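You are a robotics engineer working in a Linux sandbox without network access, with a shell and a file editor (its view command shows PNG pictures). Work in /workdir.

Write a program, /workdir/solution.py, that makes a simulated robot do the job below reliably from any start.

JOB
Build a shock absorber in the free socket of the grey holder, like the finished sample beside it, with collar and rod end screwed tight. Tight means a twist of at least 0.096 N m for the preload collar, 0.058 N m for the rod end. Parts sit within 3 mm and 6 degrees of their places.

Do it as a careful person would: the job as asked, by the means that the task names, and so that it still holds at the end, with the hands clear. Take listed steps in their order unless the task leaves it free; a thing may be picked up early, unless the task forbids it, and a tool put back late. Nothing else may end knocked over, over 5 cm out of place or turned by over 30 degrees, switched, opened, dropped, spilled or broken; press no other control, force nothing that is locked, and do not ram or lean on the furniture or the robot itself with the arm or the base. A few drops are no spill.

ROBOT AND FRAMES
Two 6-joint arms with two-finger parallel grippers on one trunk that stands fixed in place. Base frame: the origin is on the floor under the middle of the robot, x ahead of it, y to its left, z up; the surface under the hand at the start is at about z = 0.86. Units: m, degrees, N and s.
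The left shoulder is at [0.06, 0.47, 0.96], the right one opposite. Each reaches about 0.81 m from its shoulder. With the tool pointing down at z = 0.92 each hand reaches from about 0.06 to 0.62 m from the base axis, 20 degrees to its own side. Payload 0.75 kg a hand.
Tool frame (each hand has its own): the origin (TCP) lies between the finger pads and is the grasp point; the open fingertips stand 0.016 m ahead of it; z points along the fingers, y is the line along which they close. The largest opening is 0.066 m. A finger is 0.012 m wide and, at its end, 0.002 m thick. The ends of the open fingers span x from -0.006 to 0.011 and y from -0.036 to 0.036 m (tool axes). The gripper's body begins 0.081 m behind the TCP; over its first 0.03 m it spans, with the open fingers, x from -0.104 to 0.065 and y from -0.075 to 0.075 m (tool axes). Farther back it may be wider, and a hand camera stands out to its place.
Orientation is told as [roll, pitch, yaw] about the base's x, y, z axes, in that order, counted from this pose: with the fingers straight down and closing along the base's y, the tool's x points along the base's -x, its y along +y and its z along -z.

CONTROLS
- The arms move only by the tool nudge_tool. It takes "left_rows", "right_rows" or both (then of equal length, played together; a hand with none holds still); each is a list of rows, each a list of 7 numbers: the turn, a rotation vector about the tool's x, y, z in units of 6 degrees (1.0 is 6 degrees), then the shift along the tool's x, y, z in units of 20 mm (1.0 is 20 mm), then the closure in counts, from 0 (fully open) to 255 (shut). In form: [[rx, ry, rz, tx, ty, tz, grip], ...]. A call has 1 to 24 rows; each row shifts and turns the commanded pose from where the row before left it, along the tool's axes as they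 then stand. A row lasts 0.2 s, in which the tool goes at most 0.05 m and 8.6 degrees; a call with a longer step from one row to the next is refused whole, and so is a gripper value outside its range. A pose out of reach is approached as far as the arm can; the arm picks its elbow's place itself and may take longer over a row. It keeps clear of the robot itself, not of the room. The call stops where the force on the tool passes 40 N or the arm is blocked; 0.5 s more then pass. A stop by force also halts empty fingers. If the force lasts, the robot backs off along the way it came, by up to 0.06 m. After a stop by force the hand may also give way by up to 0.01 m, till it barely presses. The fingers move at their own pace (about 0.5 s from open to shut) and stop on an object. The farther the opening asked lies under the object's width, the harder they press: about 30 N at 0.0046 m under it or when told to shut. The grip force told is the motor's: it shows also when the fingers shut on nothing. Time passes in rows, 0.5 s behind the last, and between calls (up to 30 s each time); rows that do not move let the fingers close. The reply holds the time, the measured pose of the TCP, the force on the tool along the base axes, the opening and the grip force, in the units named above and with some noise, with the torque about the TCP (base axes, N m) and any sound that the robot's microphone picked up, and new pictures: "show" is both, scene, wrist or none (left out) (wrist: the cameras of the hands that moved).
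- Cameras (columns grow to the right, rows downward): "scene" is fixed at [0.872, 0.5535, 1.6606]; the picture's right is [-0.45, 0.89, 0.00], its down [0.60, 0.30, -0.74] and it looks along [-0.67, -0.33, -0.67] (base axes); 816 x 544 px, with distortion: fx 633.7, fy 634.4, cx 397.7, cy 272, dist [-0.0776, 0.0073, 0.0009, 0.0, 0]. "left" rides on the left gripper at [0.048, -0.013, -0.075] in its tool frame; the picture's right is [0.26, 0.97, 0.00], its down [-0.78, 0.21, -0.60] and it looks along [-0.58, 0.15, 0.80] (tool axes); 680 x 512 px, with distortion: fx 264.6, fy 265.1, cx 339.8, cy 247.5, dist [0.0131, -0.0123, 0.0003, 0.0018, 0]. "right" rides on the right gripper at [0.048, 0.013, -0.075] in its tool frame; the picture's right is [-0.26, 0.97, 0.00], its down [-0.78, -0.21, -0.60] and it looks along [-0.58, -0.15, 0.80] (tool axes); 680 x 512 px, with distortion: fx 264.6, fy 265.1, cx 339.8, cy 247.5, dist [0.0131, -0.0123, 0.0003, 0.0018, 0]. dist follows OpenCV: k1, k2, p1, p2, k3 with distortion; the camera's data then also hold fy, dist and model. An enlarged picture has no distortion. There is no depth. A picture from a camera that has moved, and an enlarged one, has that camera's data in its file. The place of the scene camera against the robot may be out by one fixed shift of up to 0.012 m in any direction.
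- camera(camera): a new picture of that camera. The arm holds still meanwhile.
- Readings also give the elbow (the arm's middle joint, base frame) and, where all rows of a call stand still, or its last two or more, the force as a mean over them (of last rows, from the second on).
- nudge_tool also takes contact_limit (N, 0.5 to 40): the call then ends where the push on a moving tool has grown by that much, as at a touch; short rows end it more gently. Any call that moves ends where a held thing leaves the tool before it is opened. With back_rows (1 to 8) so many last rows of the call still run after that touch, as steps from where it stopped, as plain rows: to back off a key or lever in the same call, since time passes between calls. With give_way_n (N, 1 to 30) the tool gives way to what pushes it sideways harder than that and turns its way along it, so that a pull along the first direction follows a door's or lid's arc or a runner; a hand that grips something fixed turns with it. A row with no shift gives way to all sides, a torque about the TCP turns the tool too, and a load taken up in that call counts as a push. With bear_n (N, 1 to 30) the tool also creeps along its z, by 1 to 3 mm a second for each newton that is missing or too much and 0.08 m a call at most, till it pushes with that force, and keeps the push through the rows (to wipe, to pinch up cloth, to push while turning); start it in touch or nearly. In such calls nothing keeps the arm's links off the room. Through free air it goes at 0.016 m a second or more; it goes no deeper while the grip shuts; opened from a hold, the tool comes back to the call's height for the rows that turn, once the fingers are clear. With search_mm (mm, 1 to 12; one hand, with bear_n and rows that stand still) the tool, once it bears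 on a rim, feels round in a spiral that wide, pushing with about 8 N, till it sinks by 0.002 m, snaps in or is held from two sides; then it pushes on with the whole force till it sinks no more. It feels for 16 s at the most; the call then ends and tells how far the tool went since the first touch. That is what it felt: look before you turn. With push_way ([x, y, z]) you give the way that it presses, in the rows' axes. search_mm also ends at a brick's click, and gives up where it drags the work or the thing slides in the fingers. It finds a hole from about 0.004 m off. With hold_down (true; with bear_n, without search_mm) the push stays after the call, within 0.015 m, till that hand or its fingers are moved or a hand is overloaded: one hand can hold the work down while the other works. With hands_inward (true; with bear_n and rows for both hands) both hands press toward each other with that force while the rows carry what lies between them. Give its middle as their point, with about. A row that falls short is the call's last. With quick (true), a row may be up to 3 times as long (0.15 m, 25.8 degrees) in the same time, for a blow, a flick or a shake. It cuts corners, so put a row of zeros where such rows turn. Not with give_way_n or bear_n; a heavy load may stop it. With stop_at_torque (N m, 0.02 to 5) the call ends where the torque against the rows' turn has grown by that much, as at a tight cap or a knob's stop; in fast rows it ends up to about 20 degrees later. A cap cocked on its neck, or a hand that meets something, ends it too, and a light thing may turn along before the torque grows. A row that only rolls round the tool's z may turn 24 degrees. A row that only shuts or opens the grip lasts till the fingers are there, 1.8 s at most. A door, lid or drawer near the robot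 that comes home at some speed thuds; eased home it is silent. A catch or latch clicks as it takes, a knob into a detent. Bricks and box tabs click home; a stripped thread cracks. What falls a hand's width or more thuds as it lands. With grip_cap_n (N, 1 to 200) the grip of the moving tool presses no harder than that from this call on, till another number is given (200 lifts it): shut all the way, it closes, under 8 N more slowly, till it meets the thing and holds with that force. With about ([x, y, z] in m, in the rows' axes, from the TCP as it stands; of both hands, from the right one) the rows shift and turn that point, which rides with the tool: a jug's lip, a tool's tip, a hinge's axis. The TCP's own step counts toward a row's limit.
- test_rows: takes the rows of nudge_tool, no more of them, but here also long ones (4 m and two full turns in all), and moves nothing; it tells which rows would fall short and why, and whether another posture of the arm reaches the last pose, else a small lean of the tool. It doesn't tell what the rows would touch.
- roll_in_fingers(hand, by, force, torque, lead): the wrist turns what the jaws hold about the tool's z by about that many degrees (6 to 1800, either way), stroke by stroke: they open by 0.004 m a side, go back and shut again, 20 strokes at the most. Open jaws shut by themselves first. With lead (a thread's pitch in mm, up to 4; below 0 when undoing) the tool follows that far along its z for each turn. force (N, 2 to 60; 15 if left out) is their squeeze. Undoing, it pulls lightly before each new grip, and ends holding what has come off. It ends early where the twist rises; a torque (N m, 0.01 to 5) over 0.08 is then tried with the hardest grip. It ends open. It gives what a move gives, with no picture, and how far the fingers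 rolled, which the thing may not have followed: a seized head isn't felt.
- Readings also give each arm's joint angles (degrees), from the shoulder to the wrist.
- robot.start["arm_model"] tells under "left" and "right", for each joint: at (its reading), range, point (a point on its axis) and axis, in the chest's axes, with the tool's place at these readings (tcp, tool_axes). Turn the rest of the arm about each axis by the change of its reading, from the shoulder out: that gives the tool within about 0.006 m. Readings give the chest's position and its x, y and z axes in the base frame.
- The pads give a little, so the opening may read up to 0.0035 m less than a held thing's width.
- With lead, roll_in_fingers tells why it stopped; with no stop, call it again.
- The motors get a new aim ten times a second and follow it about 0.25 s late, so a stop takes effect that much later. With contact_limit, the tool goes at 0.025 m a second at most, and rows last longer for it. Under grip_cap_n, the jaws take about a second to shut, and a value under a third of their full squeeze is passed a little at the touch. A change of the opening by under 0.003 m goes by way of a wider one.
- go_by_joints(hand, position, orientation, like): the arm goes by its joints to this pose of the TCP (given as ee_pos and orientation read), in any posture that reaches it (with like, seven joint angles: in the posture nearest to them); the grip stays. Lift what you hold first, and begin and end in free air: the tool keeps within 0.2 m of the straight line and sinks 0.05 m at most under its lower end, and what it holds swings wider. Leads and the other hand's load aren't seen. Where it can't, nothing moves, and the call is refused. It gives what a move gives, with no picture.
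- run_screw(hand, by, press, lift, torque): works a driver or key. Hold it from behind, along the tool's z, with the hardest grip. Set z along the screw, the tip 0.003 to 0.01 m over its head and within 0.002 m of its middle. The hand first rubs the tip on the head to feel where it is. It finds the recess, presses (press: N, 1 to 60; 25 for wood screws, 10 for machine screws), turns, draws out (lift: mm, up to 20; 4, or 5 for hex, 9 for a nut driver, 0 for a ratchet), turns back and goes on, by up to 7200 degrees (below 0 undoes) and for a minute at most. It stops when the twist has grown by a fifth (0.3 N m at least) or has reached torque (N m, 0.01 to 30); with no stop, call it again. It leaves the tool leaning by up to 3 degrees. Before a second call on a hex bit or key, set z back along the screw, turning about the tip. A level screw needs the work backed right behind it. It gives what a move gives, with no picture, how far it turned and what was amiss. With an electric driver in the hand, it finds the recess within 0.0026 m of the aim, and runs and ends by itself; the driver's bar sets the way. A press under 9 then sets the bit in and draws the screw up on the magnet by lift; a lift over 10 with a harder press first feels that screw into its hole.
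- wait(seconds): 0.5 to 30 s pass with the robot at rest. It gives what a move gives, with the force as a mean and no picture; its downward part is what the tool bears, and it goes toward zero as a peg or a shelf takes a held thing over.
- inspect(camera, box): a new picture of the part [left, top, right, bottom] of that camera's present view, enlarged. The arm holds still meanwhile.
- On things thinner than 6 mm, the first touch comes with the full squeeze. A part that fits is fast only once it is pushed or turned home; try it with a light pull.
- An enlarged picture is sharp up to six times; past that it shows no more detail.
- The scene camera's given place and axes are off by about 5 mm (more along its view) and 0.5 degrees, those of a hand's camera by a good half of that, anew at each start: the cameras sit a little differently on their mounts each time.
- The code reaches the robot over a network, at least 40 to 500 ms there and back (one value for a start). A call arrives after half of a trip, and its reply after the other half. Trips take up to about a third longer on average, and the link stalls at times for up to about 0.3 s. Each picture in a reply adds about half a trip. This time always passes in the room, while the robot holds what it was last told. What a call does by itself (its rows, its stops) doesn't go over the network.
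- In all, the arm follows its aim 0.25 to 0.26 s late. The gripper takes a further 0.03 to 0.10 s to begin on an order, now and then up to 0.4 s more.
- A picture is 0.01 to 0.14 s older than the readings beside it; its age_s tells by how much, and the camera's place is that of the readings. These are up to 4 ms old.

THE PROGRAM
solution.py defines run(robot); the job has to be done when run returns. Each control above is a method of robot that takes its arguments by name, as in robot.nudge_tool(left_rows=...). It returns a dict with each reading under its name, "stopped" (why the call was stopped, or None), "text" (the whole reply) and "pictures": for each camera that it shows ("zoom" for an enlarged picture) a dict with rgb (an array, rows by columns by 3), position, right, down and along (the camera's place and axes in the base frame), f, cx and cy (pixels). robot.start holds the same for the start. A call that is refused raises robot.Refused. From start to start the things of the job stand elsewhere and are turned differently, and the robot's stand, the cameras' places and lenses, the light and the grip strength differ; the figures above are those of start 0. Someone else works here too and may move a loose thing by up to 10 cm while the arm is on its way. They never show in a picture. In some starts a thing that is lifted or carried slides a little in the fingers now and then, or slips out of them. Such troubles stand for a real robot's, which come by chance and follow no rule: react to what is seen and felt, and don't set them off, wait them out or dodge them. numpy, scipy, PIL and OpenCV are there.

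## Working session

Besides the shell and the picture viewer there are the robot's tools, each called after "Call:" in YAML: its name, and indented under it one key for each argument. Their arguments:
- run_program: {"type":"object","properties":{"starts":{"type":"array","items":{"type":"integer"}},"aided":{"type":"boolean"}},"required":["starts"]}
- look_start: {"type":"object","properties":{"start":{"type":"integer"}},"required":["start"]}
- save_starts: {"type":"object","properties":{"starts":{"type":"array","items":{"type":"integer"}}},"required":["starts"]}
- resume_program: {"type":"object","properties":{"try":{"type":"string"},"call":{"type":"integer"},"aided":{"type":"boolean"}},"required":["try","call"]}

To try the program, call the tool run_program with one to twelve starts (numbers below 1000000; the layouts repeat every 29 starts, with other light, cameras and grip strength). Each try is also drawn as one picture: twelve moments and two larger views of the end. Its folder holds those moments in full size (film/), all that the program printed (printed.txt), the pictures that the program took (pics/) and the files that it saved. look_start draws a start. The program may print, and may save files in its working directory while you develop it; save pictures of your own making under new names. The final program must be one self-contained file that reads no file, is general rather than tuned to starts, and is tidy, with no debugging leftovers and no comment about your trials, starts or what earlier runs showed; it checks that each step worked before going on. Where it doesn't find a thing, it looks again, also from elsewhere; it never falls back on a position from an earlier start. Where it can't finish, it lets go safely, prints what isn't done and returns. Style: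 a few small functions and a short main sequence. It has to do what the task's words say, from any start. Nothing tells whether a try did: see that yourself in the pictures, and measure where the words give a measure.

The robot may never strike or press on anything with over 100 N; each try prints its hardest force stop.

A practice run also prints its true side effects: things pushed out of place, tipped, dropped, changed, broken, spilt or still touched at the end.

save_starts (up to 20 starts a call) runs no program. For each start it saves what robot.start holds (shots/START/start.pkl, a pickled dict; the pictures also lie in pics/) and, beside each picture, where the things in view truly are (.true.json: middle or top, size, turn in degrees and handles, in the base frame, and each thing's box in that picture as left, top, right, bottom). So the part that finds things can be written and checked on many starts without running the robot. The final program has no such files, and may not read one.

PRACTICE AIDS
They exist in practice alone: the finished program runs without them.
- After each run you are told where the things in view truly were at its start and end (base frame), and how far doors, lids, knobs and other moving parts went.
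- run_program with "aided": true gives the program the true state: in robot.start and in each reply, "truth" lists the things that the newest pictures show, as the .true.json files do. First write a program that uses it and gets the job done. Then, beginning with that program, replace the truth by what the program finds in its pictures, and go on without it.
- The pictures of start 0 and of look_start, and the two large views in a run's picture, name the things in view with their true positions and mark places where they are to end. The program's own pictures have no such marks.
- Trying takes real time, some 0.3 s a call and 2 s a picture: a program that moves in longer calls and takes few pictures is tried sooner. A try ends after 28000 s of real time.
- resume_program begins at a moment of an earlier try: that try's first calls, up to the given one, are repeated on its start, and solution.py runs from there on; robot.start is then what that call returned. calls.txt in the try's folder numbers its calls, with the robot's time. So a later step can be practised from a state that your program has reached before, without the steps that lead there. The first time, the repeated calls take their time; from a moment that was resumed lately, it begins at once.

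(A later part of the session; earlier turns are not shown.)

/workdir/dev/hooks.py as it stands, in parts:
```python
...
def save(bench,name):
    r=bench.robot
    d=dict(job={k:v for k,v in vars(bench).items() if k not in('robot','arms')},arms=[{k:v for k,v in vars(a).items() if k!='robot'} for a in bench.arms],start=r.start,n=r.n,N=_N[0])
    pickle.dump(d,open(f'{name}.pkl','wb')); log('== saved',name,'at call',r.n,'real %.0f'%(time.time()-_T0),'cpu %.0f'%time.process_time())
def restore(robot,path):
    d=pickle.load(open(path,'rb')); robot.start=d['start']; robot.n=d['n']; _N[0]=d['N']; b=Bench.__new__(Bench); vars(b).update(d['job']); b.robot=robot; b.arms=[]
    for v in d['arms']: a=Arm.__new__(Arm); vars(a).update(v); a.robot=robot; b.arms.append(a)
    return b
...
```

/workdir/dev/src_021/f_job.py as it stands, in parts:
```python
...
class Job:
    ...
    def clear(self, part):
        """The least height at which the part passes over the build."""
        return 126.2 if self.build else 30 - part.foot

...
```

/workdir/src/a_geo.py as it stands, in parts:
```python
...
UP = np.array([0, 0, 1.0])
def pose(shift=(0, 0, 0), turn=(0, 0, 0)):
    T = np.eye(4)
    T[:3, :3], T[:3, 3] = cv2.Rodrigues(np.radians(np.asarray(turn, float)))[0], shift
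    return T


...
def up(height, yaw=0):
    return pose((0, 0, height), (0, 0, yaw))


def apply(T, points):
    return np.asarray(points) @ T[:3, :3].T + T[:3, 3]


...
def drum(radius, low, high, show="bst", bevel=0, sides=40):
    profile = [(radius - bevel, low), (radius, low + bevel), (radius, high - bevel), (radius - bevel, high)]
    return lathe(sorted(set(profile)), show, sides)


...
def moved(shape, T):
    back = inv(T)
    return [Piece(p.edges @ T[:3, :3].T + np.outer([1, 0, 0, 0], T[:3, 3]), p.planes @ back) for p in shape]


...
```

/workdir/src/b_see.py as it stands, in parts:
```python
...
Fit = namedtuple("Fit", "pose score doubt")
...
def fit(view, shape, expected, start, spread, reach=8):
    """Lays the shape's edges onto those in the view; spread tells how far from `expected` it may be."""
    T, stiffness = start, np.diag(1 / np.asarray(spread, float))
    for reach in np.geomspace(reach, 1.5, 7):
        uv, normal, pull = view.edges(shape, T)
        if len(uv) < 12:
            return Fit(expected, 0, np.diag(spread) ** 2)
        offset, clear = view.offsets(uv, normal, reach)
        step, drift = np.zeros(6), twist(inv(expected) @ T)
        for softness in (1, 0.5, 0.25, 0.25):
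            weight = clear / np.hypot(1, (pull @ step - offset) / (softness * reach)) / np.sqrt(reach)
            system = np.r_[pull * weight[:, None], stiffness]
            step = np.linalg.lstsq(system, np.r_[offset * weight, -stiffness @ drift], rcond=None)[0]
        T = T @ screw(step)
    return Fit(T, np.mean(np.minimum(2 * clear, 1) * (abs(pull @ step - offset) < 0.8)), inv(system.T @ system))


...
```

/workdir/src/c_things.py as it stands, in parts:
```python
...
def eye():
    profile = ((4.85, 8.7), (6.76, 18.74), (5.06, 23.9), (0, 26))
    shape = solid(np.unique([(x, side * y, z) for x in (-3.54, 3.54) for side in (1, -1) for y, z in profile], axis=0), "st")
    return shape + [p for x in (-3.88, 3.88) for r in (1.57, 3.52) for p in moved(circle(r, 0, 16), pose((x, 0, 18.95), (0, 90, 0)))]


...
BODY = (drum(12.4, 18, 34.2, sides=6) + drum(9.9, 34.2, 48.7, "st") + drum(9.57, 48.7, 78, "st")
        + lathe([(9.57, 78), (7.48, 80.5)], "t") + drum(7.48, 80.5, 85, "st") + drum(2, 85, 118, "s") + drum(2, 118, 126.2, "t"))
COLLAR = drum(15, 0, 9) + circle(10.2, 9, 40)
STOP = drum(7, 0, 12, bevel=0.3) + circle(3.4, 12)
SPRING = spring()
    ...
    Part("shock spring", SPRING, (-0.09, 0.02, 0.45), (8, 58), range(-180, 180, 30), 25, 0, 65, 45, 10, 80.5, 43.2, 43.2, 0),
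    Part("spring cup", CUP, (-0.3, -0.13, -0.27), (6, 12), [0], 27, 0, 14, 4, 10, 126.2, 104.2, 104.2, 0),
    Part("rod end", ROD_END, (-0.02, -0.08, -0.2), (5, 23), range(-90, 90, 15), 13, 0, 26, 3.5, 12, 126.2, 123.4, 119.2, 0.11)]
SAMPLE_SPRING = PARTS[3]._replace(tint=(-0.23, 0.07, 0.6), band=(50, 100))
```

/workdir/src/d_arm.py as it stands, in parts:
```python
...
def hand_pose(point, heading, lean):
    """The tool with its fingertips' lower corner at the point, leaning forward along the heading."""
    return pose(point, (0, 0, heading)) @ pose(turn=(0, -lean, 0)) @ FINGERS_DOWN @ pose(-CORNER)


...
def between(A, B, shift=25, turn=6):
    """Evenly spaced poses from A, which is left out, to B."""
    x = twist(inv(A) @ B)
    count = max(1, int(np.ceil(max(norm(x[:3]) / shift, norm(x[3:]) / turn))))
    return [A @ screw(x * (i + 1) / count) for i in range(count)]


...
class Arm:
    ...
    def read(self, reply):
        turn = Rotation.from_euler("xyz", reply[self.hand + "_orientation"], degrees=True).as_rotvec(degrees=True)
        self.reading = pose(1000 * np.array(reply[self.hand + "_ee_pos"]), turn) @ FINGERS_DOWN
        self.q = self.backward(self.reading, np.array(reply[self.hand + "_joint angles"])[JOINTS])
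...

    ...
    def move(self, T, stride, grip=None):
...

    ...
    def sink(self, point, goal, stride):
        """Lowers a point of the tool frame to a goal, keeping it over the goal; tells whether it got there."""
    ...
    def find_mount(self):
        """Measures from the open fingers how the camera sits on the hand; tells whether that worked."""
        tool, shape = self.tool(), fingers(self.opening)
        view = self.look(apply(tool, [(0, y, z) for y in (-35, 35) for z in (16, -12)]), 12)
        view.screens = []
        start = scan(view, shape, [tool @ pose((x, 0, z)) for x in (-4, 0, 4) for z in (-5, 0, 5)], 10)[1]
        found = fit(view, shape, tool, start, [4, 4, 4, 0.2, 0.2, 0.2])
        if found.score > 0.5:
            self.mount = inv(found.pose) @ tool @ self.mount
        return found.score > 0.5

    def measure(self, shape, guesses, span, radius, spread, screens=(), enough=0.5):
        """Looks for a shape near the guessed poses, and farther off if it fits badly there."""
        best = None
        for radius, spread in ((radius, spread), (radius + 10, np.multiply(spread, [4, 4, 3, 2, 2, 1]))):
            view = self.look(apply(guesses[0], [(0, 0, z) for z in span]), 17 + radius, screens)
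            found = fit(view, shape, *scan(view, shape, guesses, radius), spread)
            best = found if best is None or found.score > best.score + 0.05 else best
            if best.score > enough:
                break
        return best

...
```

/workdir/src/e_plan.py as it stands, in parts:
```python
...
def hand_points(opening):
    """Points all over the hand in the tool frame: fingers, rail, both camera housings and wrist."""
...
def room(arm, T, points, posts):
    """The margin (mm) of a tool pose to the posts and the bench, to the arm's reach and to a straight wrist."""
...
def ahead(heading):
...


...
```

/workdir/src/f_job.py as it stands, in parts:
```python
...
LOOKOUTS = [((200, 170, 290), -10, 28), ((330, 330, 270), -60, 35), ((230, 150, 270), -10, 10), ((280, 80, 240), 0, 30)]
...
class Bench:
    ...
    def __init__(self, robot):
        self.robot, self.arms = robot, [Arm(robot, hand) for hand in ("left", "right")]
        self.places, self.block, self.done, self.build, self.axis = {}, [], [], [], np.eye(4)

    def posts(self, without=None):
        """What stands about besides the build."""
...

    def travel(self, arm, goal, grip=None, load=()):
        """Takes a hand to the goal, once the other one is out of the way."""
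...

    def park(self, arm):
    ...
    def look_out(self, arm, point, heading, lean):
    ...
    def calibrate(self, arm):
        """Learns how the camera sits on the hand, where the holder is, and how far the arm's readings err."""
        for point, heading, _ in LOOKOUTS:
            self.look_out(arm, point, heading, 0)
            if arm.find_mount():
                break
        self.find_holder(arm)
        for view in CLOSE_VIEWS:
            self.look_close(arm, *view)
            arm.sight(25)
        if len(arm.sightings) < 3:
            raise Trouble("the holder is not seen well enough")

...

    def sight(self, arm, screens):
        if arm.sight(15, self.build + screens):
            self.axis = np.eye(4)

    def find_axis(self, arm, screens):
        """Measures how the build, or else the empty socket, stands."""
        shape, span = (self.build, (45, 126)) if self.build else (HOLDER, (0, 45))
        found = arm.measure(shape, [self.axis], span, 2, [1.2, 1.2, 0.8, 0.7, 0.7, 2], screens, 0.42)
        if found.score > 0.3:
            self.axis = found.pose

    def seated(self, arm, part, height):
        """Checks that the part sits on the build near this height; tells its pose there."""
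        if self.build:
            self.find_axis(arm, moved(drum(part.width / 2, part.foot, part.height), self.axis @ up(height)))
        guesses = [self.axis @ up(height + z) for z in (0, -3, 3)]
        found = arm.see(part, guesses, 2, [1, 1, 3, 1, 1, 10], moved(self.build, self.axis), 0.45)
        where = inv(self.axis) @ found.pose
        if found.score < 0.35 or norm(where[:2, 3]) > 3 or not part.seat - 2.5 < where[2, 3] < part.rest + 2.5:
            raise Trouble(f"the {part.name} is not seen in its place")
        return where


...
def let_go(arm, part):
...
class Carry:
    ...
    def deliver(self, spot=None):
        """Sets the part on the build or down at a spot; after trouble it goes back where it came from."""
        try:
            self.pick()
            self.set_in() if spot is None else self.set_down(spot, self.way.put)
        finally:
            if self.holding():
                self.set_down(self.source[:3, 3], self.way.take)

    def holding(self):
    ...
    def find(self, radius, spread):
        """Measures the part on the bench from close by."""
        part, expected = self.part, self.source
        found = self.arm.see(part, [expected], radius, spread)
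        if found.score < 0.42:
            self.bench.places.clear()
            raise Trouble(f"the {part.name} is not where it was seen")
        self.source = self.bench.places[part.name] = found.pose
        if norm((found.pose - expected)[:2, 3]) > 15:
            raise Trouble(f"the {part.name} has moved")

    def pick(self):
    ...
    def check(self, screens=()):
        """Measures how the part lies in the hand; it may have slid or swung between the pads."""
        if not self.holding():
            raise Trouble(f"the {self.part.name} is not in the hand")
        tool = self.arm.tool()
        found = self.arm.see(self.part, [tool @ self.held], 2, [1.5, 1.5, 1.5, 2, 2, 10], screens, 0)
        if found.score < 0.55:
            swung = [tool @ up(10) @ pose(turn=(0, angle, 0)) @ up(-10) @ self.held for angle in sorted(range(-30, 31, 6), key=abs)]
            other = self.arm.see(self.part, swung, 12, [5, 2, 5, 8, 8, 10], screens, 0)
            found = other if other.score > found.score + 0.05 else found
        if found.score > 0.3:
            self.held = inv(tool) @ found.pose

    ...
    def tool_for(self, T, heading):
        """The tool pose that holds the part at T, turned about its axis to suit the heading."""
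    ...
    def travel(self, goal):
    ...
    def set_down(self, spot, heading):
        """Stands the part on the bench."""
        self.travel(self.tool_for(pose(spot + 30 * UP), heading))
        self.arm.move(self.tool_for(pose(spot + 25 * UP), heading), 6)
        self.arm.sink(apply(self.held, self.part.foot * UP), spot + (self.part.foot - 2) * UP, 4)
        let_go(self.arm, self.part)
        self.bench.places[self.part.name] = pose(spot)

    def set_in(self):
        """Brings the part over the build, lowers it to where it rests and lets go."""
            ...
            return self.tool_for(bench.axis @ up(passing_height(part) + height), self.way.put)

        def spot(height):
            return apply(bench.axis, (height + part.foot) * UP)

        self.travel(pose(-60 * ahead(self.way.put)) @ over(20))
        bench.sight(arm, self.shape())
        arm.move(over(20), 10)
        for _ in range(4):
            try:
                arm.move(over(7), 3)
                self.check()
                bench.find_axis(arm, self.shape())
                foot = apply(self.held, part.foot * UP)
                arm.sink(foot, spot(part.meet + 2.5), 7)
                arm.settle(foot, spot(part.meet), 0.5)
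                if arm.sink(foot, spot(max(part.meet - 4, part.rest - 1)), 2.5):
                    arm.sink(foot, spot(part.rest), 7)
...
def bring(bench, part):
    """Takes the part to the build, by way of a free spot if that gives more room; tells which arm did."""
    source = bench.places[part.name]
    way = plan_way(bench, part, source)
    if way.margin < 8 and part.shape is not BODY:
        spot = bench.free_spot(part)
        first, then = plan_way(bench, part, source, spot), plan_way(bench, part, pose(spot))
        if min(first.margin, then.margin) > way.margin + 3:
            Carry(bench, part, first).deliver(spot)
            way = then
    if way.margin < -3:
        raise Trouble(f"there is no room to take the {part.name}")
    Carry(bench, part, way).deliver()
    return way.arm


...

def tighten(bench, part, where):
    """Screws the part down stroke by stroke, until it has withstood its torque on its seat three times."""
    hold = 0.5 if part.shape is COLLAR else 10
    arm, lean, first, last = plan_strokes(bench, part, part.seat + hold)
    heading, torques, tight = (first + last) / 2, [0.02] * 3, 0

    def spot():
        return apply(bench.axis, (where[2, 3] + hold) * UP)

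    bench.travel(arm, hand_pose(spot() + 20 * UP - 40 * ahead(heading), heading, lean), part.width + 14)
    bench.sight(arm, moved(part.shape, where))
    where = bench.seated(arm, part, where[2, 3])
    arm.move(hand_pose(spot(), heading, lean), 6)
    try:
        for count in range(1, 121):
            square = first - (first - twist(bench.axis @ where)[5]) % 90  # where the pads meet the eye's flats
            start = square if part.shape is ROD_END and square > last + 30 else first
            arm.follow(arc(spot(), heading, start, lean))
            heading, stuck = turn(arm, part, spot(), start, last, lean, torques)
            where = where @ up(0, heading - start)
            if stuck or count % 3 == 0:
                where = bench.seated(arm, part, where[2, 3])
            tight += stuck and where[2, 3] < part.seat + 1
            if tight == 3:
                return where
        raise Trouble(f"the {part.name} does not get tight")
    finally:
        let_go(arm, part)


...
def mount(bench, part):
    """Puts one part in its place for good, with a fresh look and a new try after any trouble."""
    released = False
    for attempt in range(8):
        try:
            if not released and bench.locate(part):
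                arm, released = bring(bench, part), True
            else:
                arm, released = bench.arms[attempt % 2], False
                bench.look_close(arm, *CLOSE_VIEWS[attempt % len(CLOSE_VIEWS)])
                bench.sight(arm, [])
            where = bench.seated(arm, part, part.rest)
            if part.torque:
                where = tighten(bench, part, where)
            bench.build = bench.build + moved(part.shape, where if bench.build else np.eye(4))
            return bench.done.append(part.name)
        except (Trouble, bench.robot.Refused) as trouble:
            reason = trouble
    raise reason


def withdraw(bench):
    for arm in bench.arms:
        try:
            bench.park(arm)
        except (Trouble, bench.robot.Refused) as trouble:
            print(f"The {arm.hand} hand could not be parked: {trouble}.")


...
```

```bash
cd /workdir && cp -r src dev/src_024 && python3 - <<'E'
import re
def sub(f,a,b):
    s=open(f).read(); assert s.count(a)==1,(f,a,s.count(a)); open(f,'w').write(s.replace(a,b))
sub('src/b_see.py','''    return Fit(T, np.mean(np.minimum(2 * clear, 1) * (abs(pull @ step - offset) < 0.8)), inv(system.T @ system))''',
'''    near = abs(pull @ step - offset) < np.maximum(0.8, 0.16 * norm(pull[:, :3], axis=1))
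    return Fit(T, np.mean(np.minimum(2 * clear, 1) * near), inv(system.T @ system))''')
sub('src/c_things.py','''drum(2, 85, 118, "s") + drum(2, 118, 126.2, "t"))''','''drum(2, 85, 126.2, "st"))''')
sub('src/c_things.py','126.2, 104.2, 104.2, 0)','126.2, 104.7, 104.7, 0)')
sub('src/c_things.py','126.2, 123.4, 119.2, 0.11)','126.2, 122.8, 119.2, 0.11)')
sub('src/d_arm.py','''        """Measures from the open fingers how the camera sits on the hand; tells whether that worked."""''','''        """Measures from the open fingers how the camera sits on the hand."""''')
sub('src/d_arm.py','''        if found.score > 0.5:
            self.mount = inv(found.pose) @ tool @ self.mount
        return found.score > 0.5
''','''        return found._replace(pose=inv(found.pose) @ tool @ self.mount)
''')
sub('src/d_arm.py','enough=0.5):','enough=0.55):')
J='src/f_job.py'
sub(J,'''        for point, heading, _ in LOOKOUTS:
            self.look_out(arm, point, heading, 0)
            if arm.find_mount():
                break
''','''        mounts = []
        for point, heading, _ in LOOKOUTS:
            self.look_out(arm, point, heading, 0)
            mounts.append(arm.find_mount())
            if mounts[-1].score > 0.6:
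                break
        arm.mount = max(mounts, key=lambda found: found.score).pose
''')
sub(J,'''        self.places, self.block, self.done, self.build, self.axis = {}, [], [], [], np.eye(4)
''','''        self.places, self.block, self.done, self.build, self.axis, self.carry = {}, [], [], [], np.eye(4), None
''')
sub(J,'screens, 0.42)\n        if found.score > 0.3:','screens, 0.45)\n        if found.score > 0.35:')
sub(J,'moved(self.build, self.axis), 0.45)','moved(self.build, self.axis), 0.5)')
sub(J,'if found.score < 0.35 or','if found.score < 0.4 or')
sub(J,'''    def sight(self, arm, screens):''','''    def empty_hands(self):
        """Puts a part that trouble has left in a hand back where it came from."""
        if self.carry and self.carry.holding():
            self.carry.set_down(self.carry.source[:3, 3], self.carry.way.take)

    def sight(self, arm, screens):''')
sub(J,'''        """Sets the part on the build or down at a spot; after trouble it goes back where it came from."""
        try:
            self.pick()
            self.set_in() if spot is None else self.set_down(spot, self.way.put)
        finally:
            if self.holding():
                self.set_down(self.source[:3, 3], self.way.take)
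''','''        """Takes the part and sets it on the build, or down at a spot."""
        self.bench.carry = self
        self.pick()
        if spot is None:
            self.set_in()
        else:
            self.set_down(spot, self.way.put)
''')
sub(J,'if found.score < 0.42:','if found.score < 0.48:')
sub(J,'if found.score < 0.55:','if found.score < 0.6:')
sub(J,'''        if found.score > 0.3:
            self.held''','''        if found.score > 0.35:
            self.held''')
sub(J,'''        """Stands the part on the bench."""
        self.travel(self.tool_for(pose(spot + 30 * UP), heading))
        self.arm.move(self.tool_for(pose(spot + 25 * UP), heading), 6)
        self.arm.sink(apply(self.held, self.part.foot * UP), spot + (self.part.foot - 2) * UP, 4)
        let_go(self.arm, self.part)
        self.bench.places[self.part.name] = pose(spot)
''','''        """Stands the part on the bench, as upright as the room for the hand allows."""
        arm, part = self.arm, self.part

        def over(height):
            points, grasp = hand_points(part.width + 14), spot + part.hold * UP
            upright, planned = self.tool_for(pose(spot), heading), hand_pose(grasp, heading, self.way.lean)
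            roomy = [T for T in [upright, *between(upright, planned, turn=3)] if room(arm, T, points, self.bench.posts()) > 0]
            return up(height) @ [*roomy, planned][0]

        self.travel(over(30))
        arm.move(over(25), 6)
        arm.sink(apply(self.held, part.foot * UP), spot + (part.foot - 2) * UP, 4)
        let_go(arm, part)
        self.bench.places[part.name] = pose(spot)
''')
sub(J,'''        def spot(height):
            return apply(bench.axis, (height + part.foot) * UP)
''','''        def spot(height):
            return apply(bench.axis, (height + part.foot) * UP) + beyond * ahead(self.way.put)
''')
sub(J,'        for _ in range(4):\n            try:','        for beyond in (0, 0, 1, -1):  # the camera is least sure of the distance\n            try:')
sub(J,'[2, 3] < part.rest + 2.5:\n                    return let_go','[2, 3] < min(part.rest + 2.5, (part.rest + part.meet) / 2):\n                    return let_go')
sub(J,'''    if way.margin < -3:
''','''    if way.margin < -3:
        bench.places.clear()
''')
sub(J,'''        try:
            if not released and''','''        try:
            bench.empty_hands()
            if not released and''')
sub(J,'''                where = tighten(bench, part, where)
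            bench.build = bench.build + moved(part.shape, where if bench.build else np.eye(4))
''','''                tighten(bench, part, where)
            if part.shape is not STOP and part.shape is not SPRING:  # these sit too loosely to show the axis
                bench.build = bench.build + moved(part.shape, up(part.seat))
''')
sub(J,'''            if tight == 3:
                return where
''','''            if tight == 3:
                return
''')
sub(J,'''        try:
            bench.park(arm)
''','''        try:
            bench.empty_hands()
            bench.park(arm)
''')
E
sed -i "s/if k not in('robot','arms')}/if k not in('robot','arms','carry')}/; s/b.robot=robot; b.arms=\[\]/b.robot=robot; b.arms=[]; b.carry=None/" dev/hooks.py
python3 dev/mk.py dev/hooks.py; cat dev/mock.py | head -50; grep -n "rest + 2.5" src/f_job.py
```

```text
1155 lines
"""Smoke test: ideal arms, blank pictures, every fit returns what is expected."""
import sys,os,pickle,json,numpy as np,copy,time
k=sys.argv[1] if len(sys.argv)>1 else '3'
os.makedirs(f'/tmp/mock_start{k}',exist_ok=True); os.chdir(f'/tmp/mock_start{k}')
G={'__name__':'sol'}; exec(compile(open('/workdir/solution.py').read(),'solution.py','exec'),G); globals().update({k:v for k,v in G.items() if k not in('print','k','__name__')})
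S=pickle.load(open(f'/workdir/shots/{k}/start.pkl','rb')); S['truth']=json.load(open(f'/workdir/shots/{k}/pics/000_scene.true.json'))['things']
G['_fit' if '_fit' in G else 'fit']=lambda view,shape,expected,start,spread,reach=8: Fit(expected,.8,np.diag([.1]*6)**2)
G['scan']=lambda view,shape,guesses,*a,**k: (guesses[len(guesses)//2] if shape is G['BODY'] and len(guesses)==6 else guesses[3] if shape is G['BODY'] else guesses[0],)*2
TR={x['name']:1000*np.array(x['centre']) for c in('scene','left','right') for x in json.load(open(f'/workdir/shots/{k}/pics/000_{c}.true.json'))['things']}
O=TR['shock body']+[50,-88,0]
def lp(view,part,area):
    if part is G['SAMPLE_SPRING']: return np.array([(O+[0,-72,0])*[1,1,0]])
    return np.array([(TR[part.name]-O)*[1,1,0]])
G['likely_places']=lp
G['PARTS'][:]=[p._replace(rest=p.seat) for p in G['PARTS']]
class R:
    class Refused(Exception): pass
    def __init__(s):
        s.start=S; s.o={k:v for k,v in S.items() if k!='pictures'}; s.o['stopped']=None; s.o['text']=''; s.a={h:Arm(s,h) for h in('left','right')}; s.cmd={h:a.command for h,a in s.a.items()}; s.calls=0; s.turned=0
    def put(s,h,stopped=None):
        a=s.a[h]; q=a.backward(s.cmd[h],a.q); assert np.abs(a.forward(q)[0]-s.cmd[h]).max()<3,('out of reach',h,s.cmd[h]); q=q-a.sag(q); q=a.true=np.clip(getattr(a,'true',q),q-STICK,q+STICK); a.q=q; T=a.forward(q)[0]; a.reading=T
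        j=np.zeros(7); j[JOINTS]=q; s.o.update({h+'_ee_pos':list(T[:3,3]/1000),h+'_orientation':list(Rotation.from_matrix((T@FINGERS_DOWN)[:3,:3]).as_euler('xyz',degrees=True)),h+'_joint angles':list(j),'stopped':stopped}); s.calls+=1
        return dict(s.o)
    def nudge_tool(s,left_rows=None,right_rows=None,**o):
        h='left' if left_rows else 'right'; rows=np.array(left_rows or right_rows); assert 1<=len(rows)<=24 and np.isfinite(rows).all()
        for r in rows:
            assert norm(r[:3])*6<=8.6 and norm(r[3:6])*20<=50 and 0<=r[6]<=255,r
            s.cmd[h]=s.cmd[h]@pose(r[3:6]*20,r[:3]*6); s.put(h); s.calls-=1
        s.o[h+'_opening']=max(.0659*(1-r[6]/255),getattr(s,'width',.018)); s.o['t']+=.2*len(rows)+.7
        s.turned=s.turned+1 if r[6]==255 else s.turned; s.o[h+'_moment']=[0,0,.3*(s.turned%16>12)]
        return s.put(h)
    def go_by_joints(s,hand,position,orientation,**o):
        s.cmd[hand]=pose(1000*np.array(position),Rotation.from_euler('xyz',orientation,degrees=True).as_rotvec(degrees=True))@FINGERS_DOWN; return s.put(hand)
    def inspect(s,camera,box):
        p=dict(S['pictures'][camera]); assert box[2]>box[0] and box[3]>box[1]
        if camera!='scene':
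            T=s.a[camera].reading@s.a[camera].told_camera; p.update(position=T[:3,3]/1000,right=T[:3,0],down=T[:3,1],along=T[:3,2])
        s.calls+=1; return dict(s.o,pictures={'zoom':p},truth=S['truth'])
    def camera(s,camera): return dict(s.o,pictures={camera:s.inspect(camera,[0,0,1,1])['pictures']['zoom']})
    def wait(s,seconds): return dict(s.o)
r=R(); t=time.time()
try: G['run'](r)
finally: print('calls',r.calls,'robot time %.0f'%r.o['t'],'cpu %.0f'%(time.time()-t))
135:        if found.score < 0.4 or norm(where[:2, 3]) > 3 or not part.seat - 2.5 < where[2, 3] < part.rest + 2.5:
292:                if (inv(bench.axis) @ arm.tool() @ self.held)[2, 3] < min(part.rest + 2.5, (part.rest + part.meet) / 2):
```

```bash
cd /workdir && for k in 2 3; do python3 dev/mock.py $k 2>&1 | tail -3; done
```

```text
The shock absorber is built, with collar and rod end tight.
calls 390 robot time 475 cpu 19
The shock absorber is built, with collar and rod end tight.
calls 354 robot time 415 cpu 18
```

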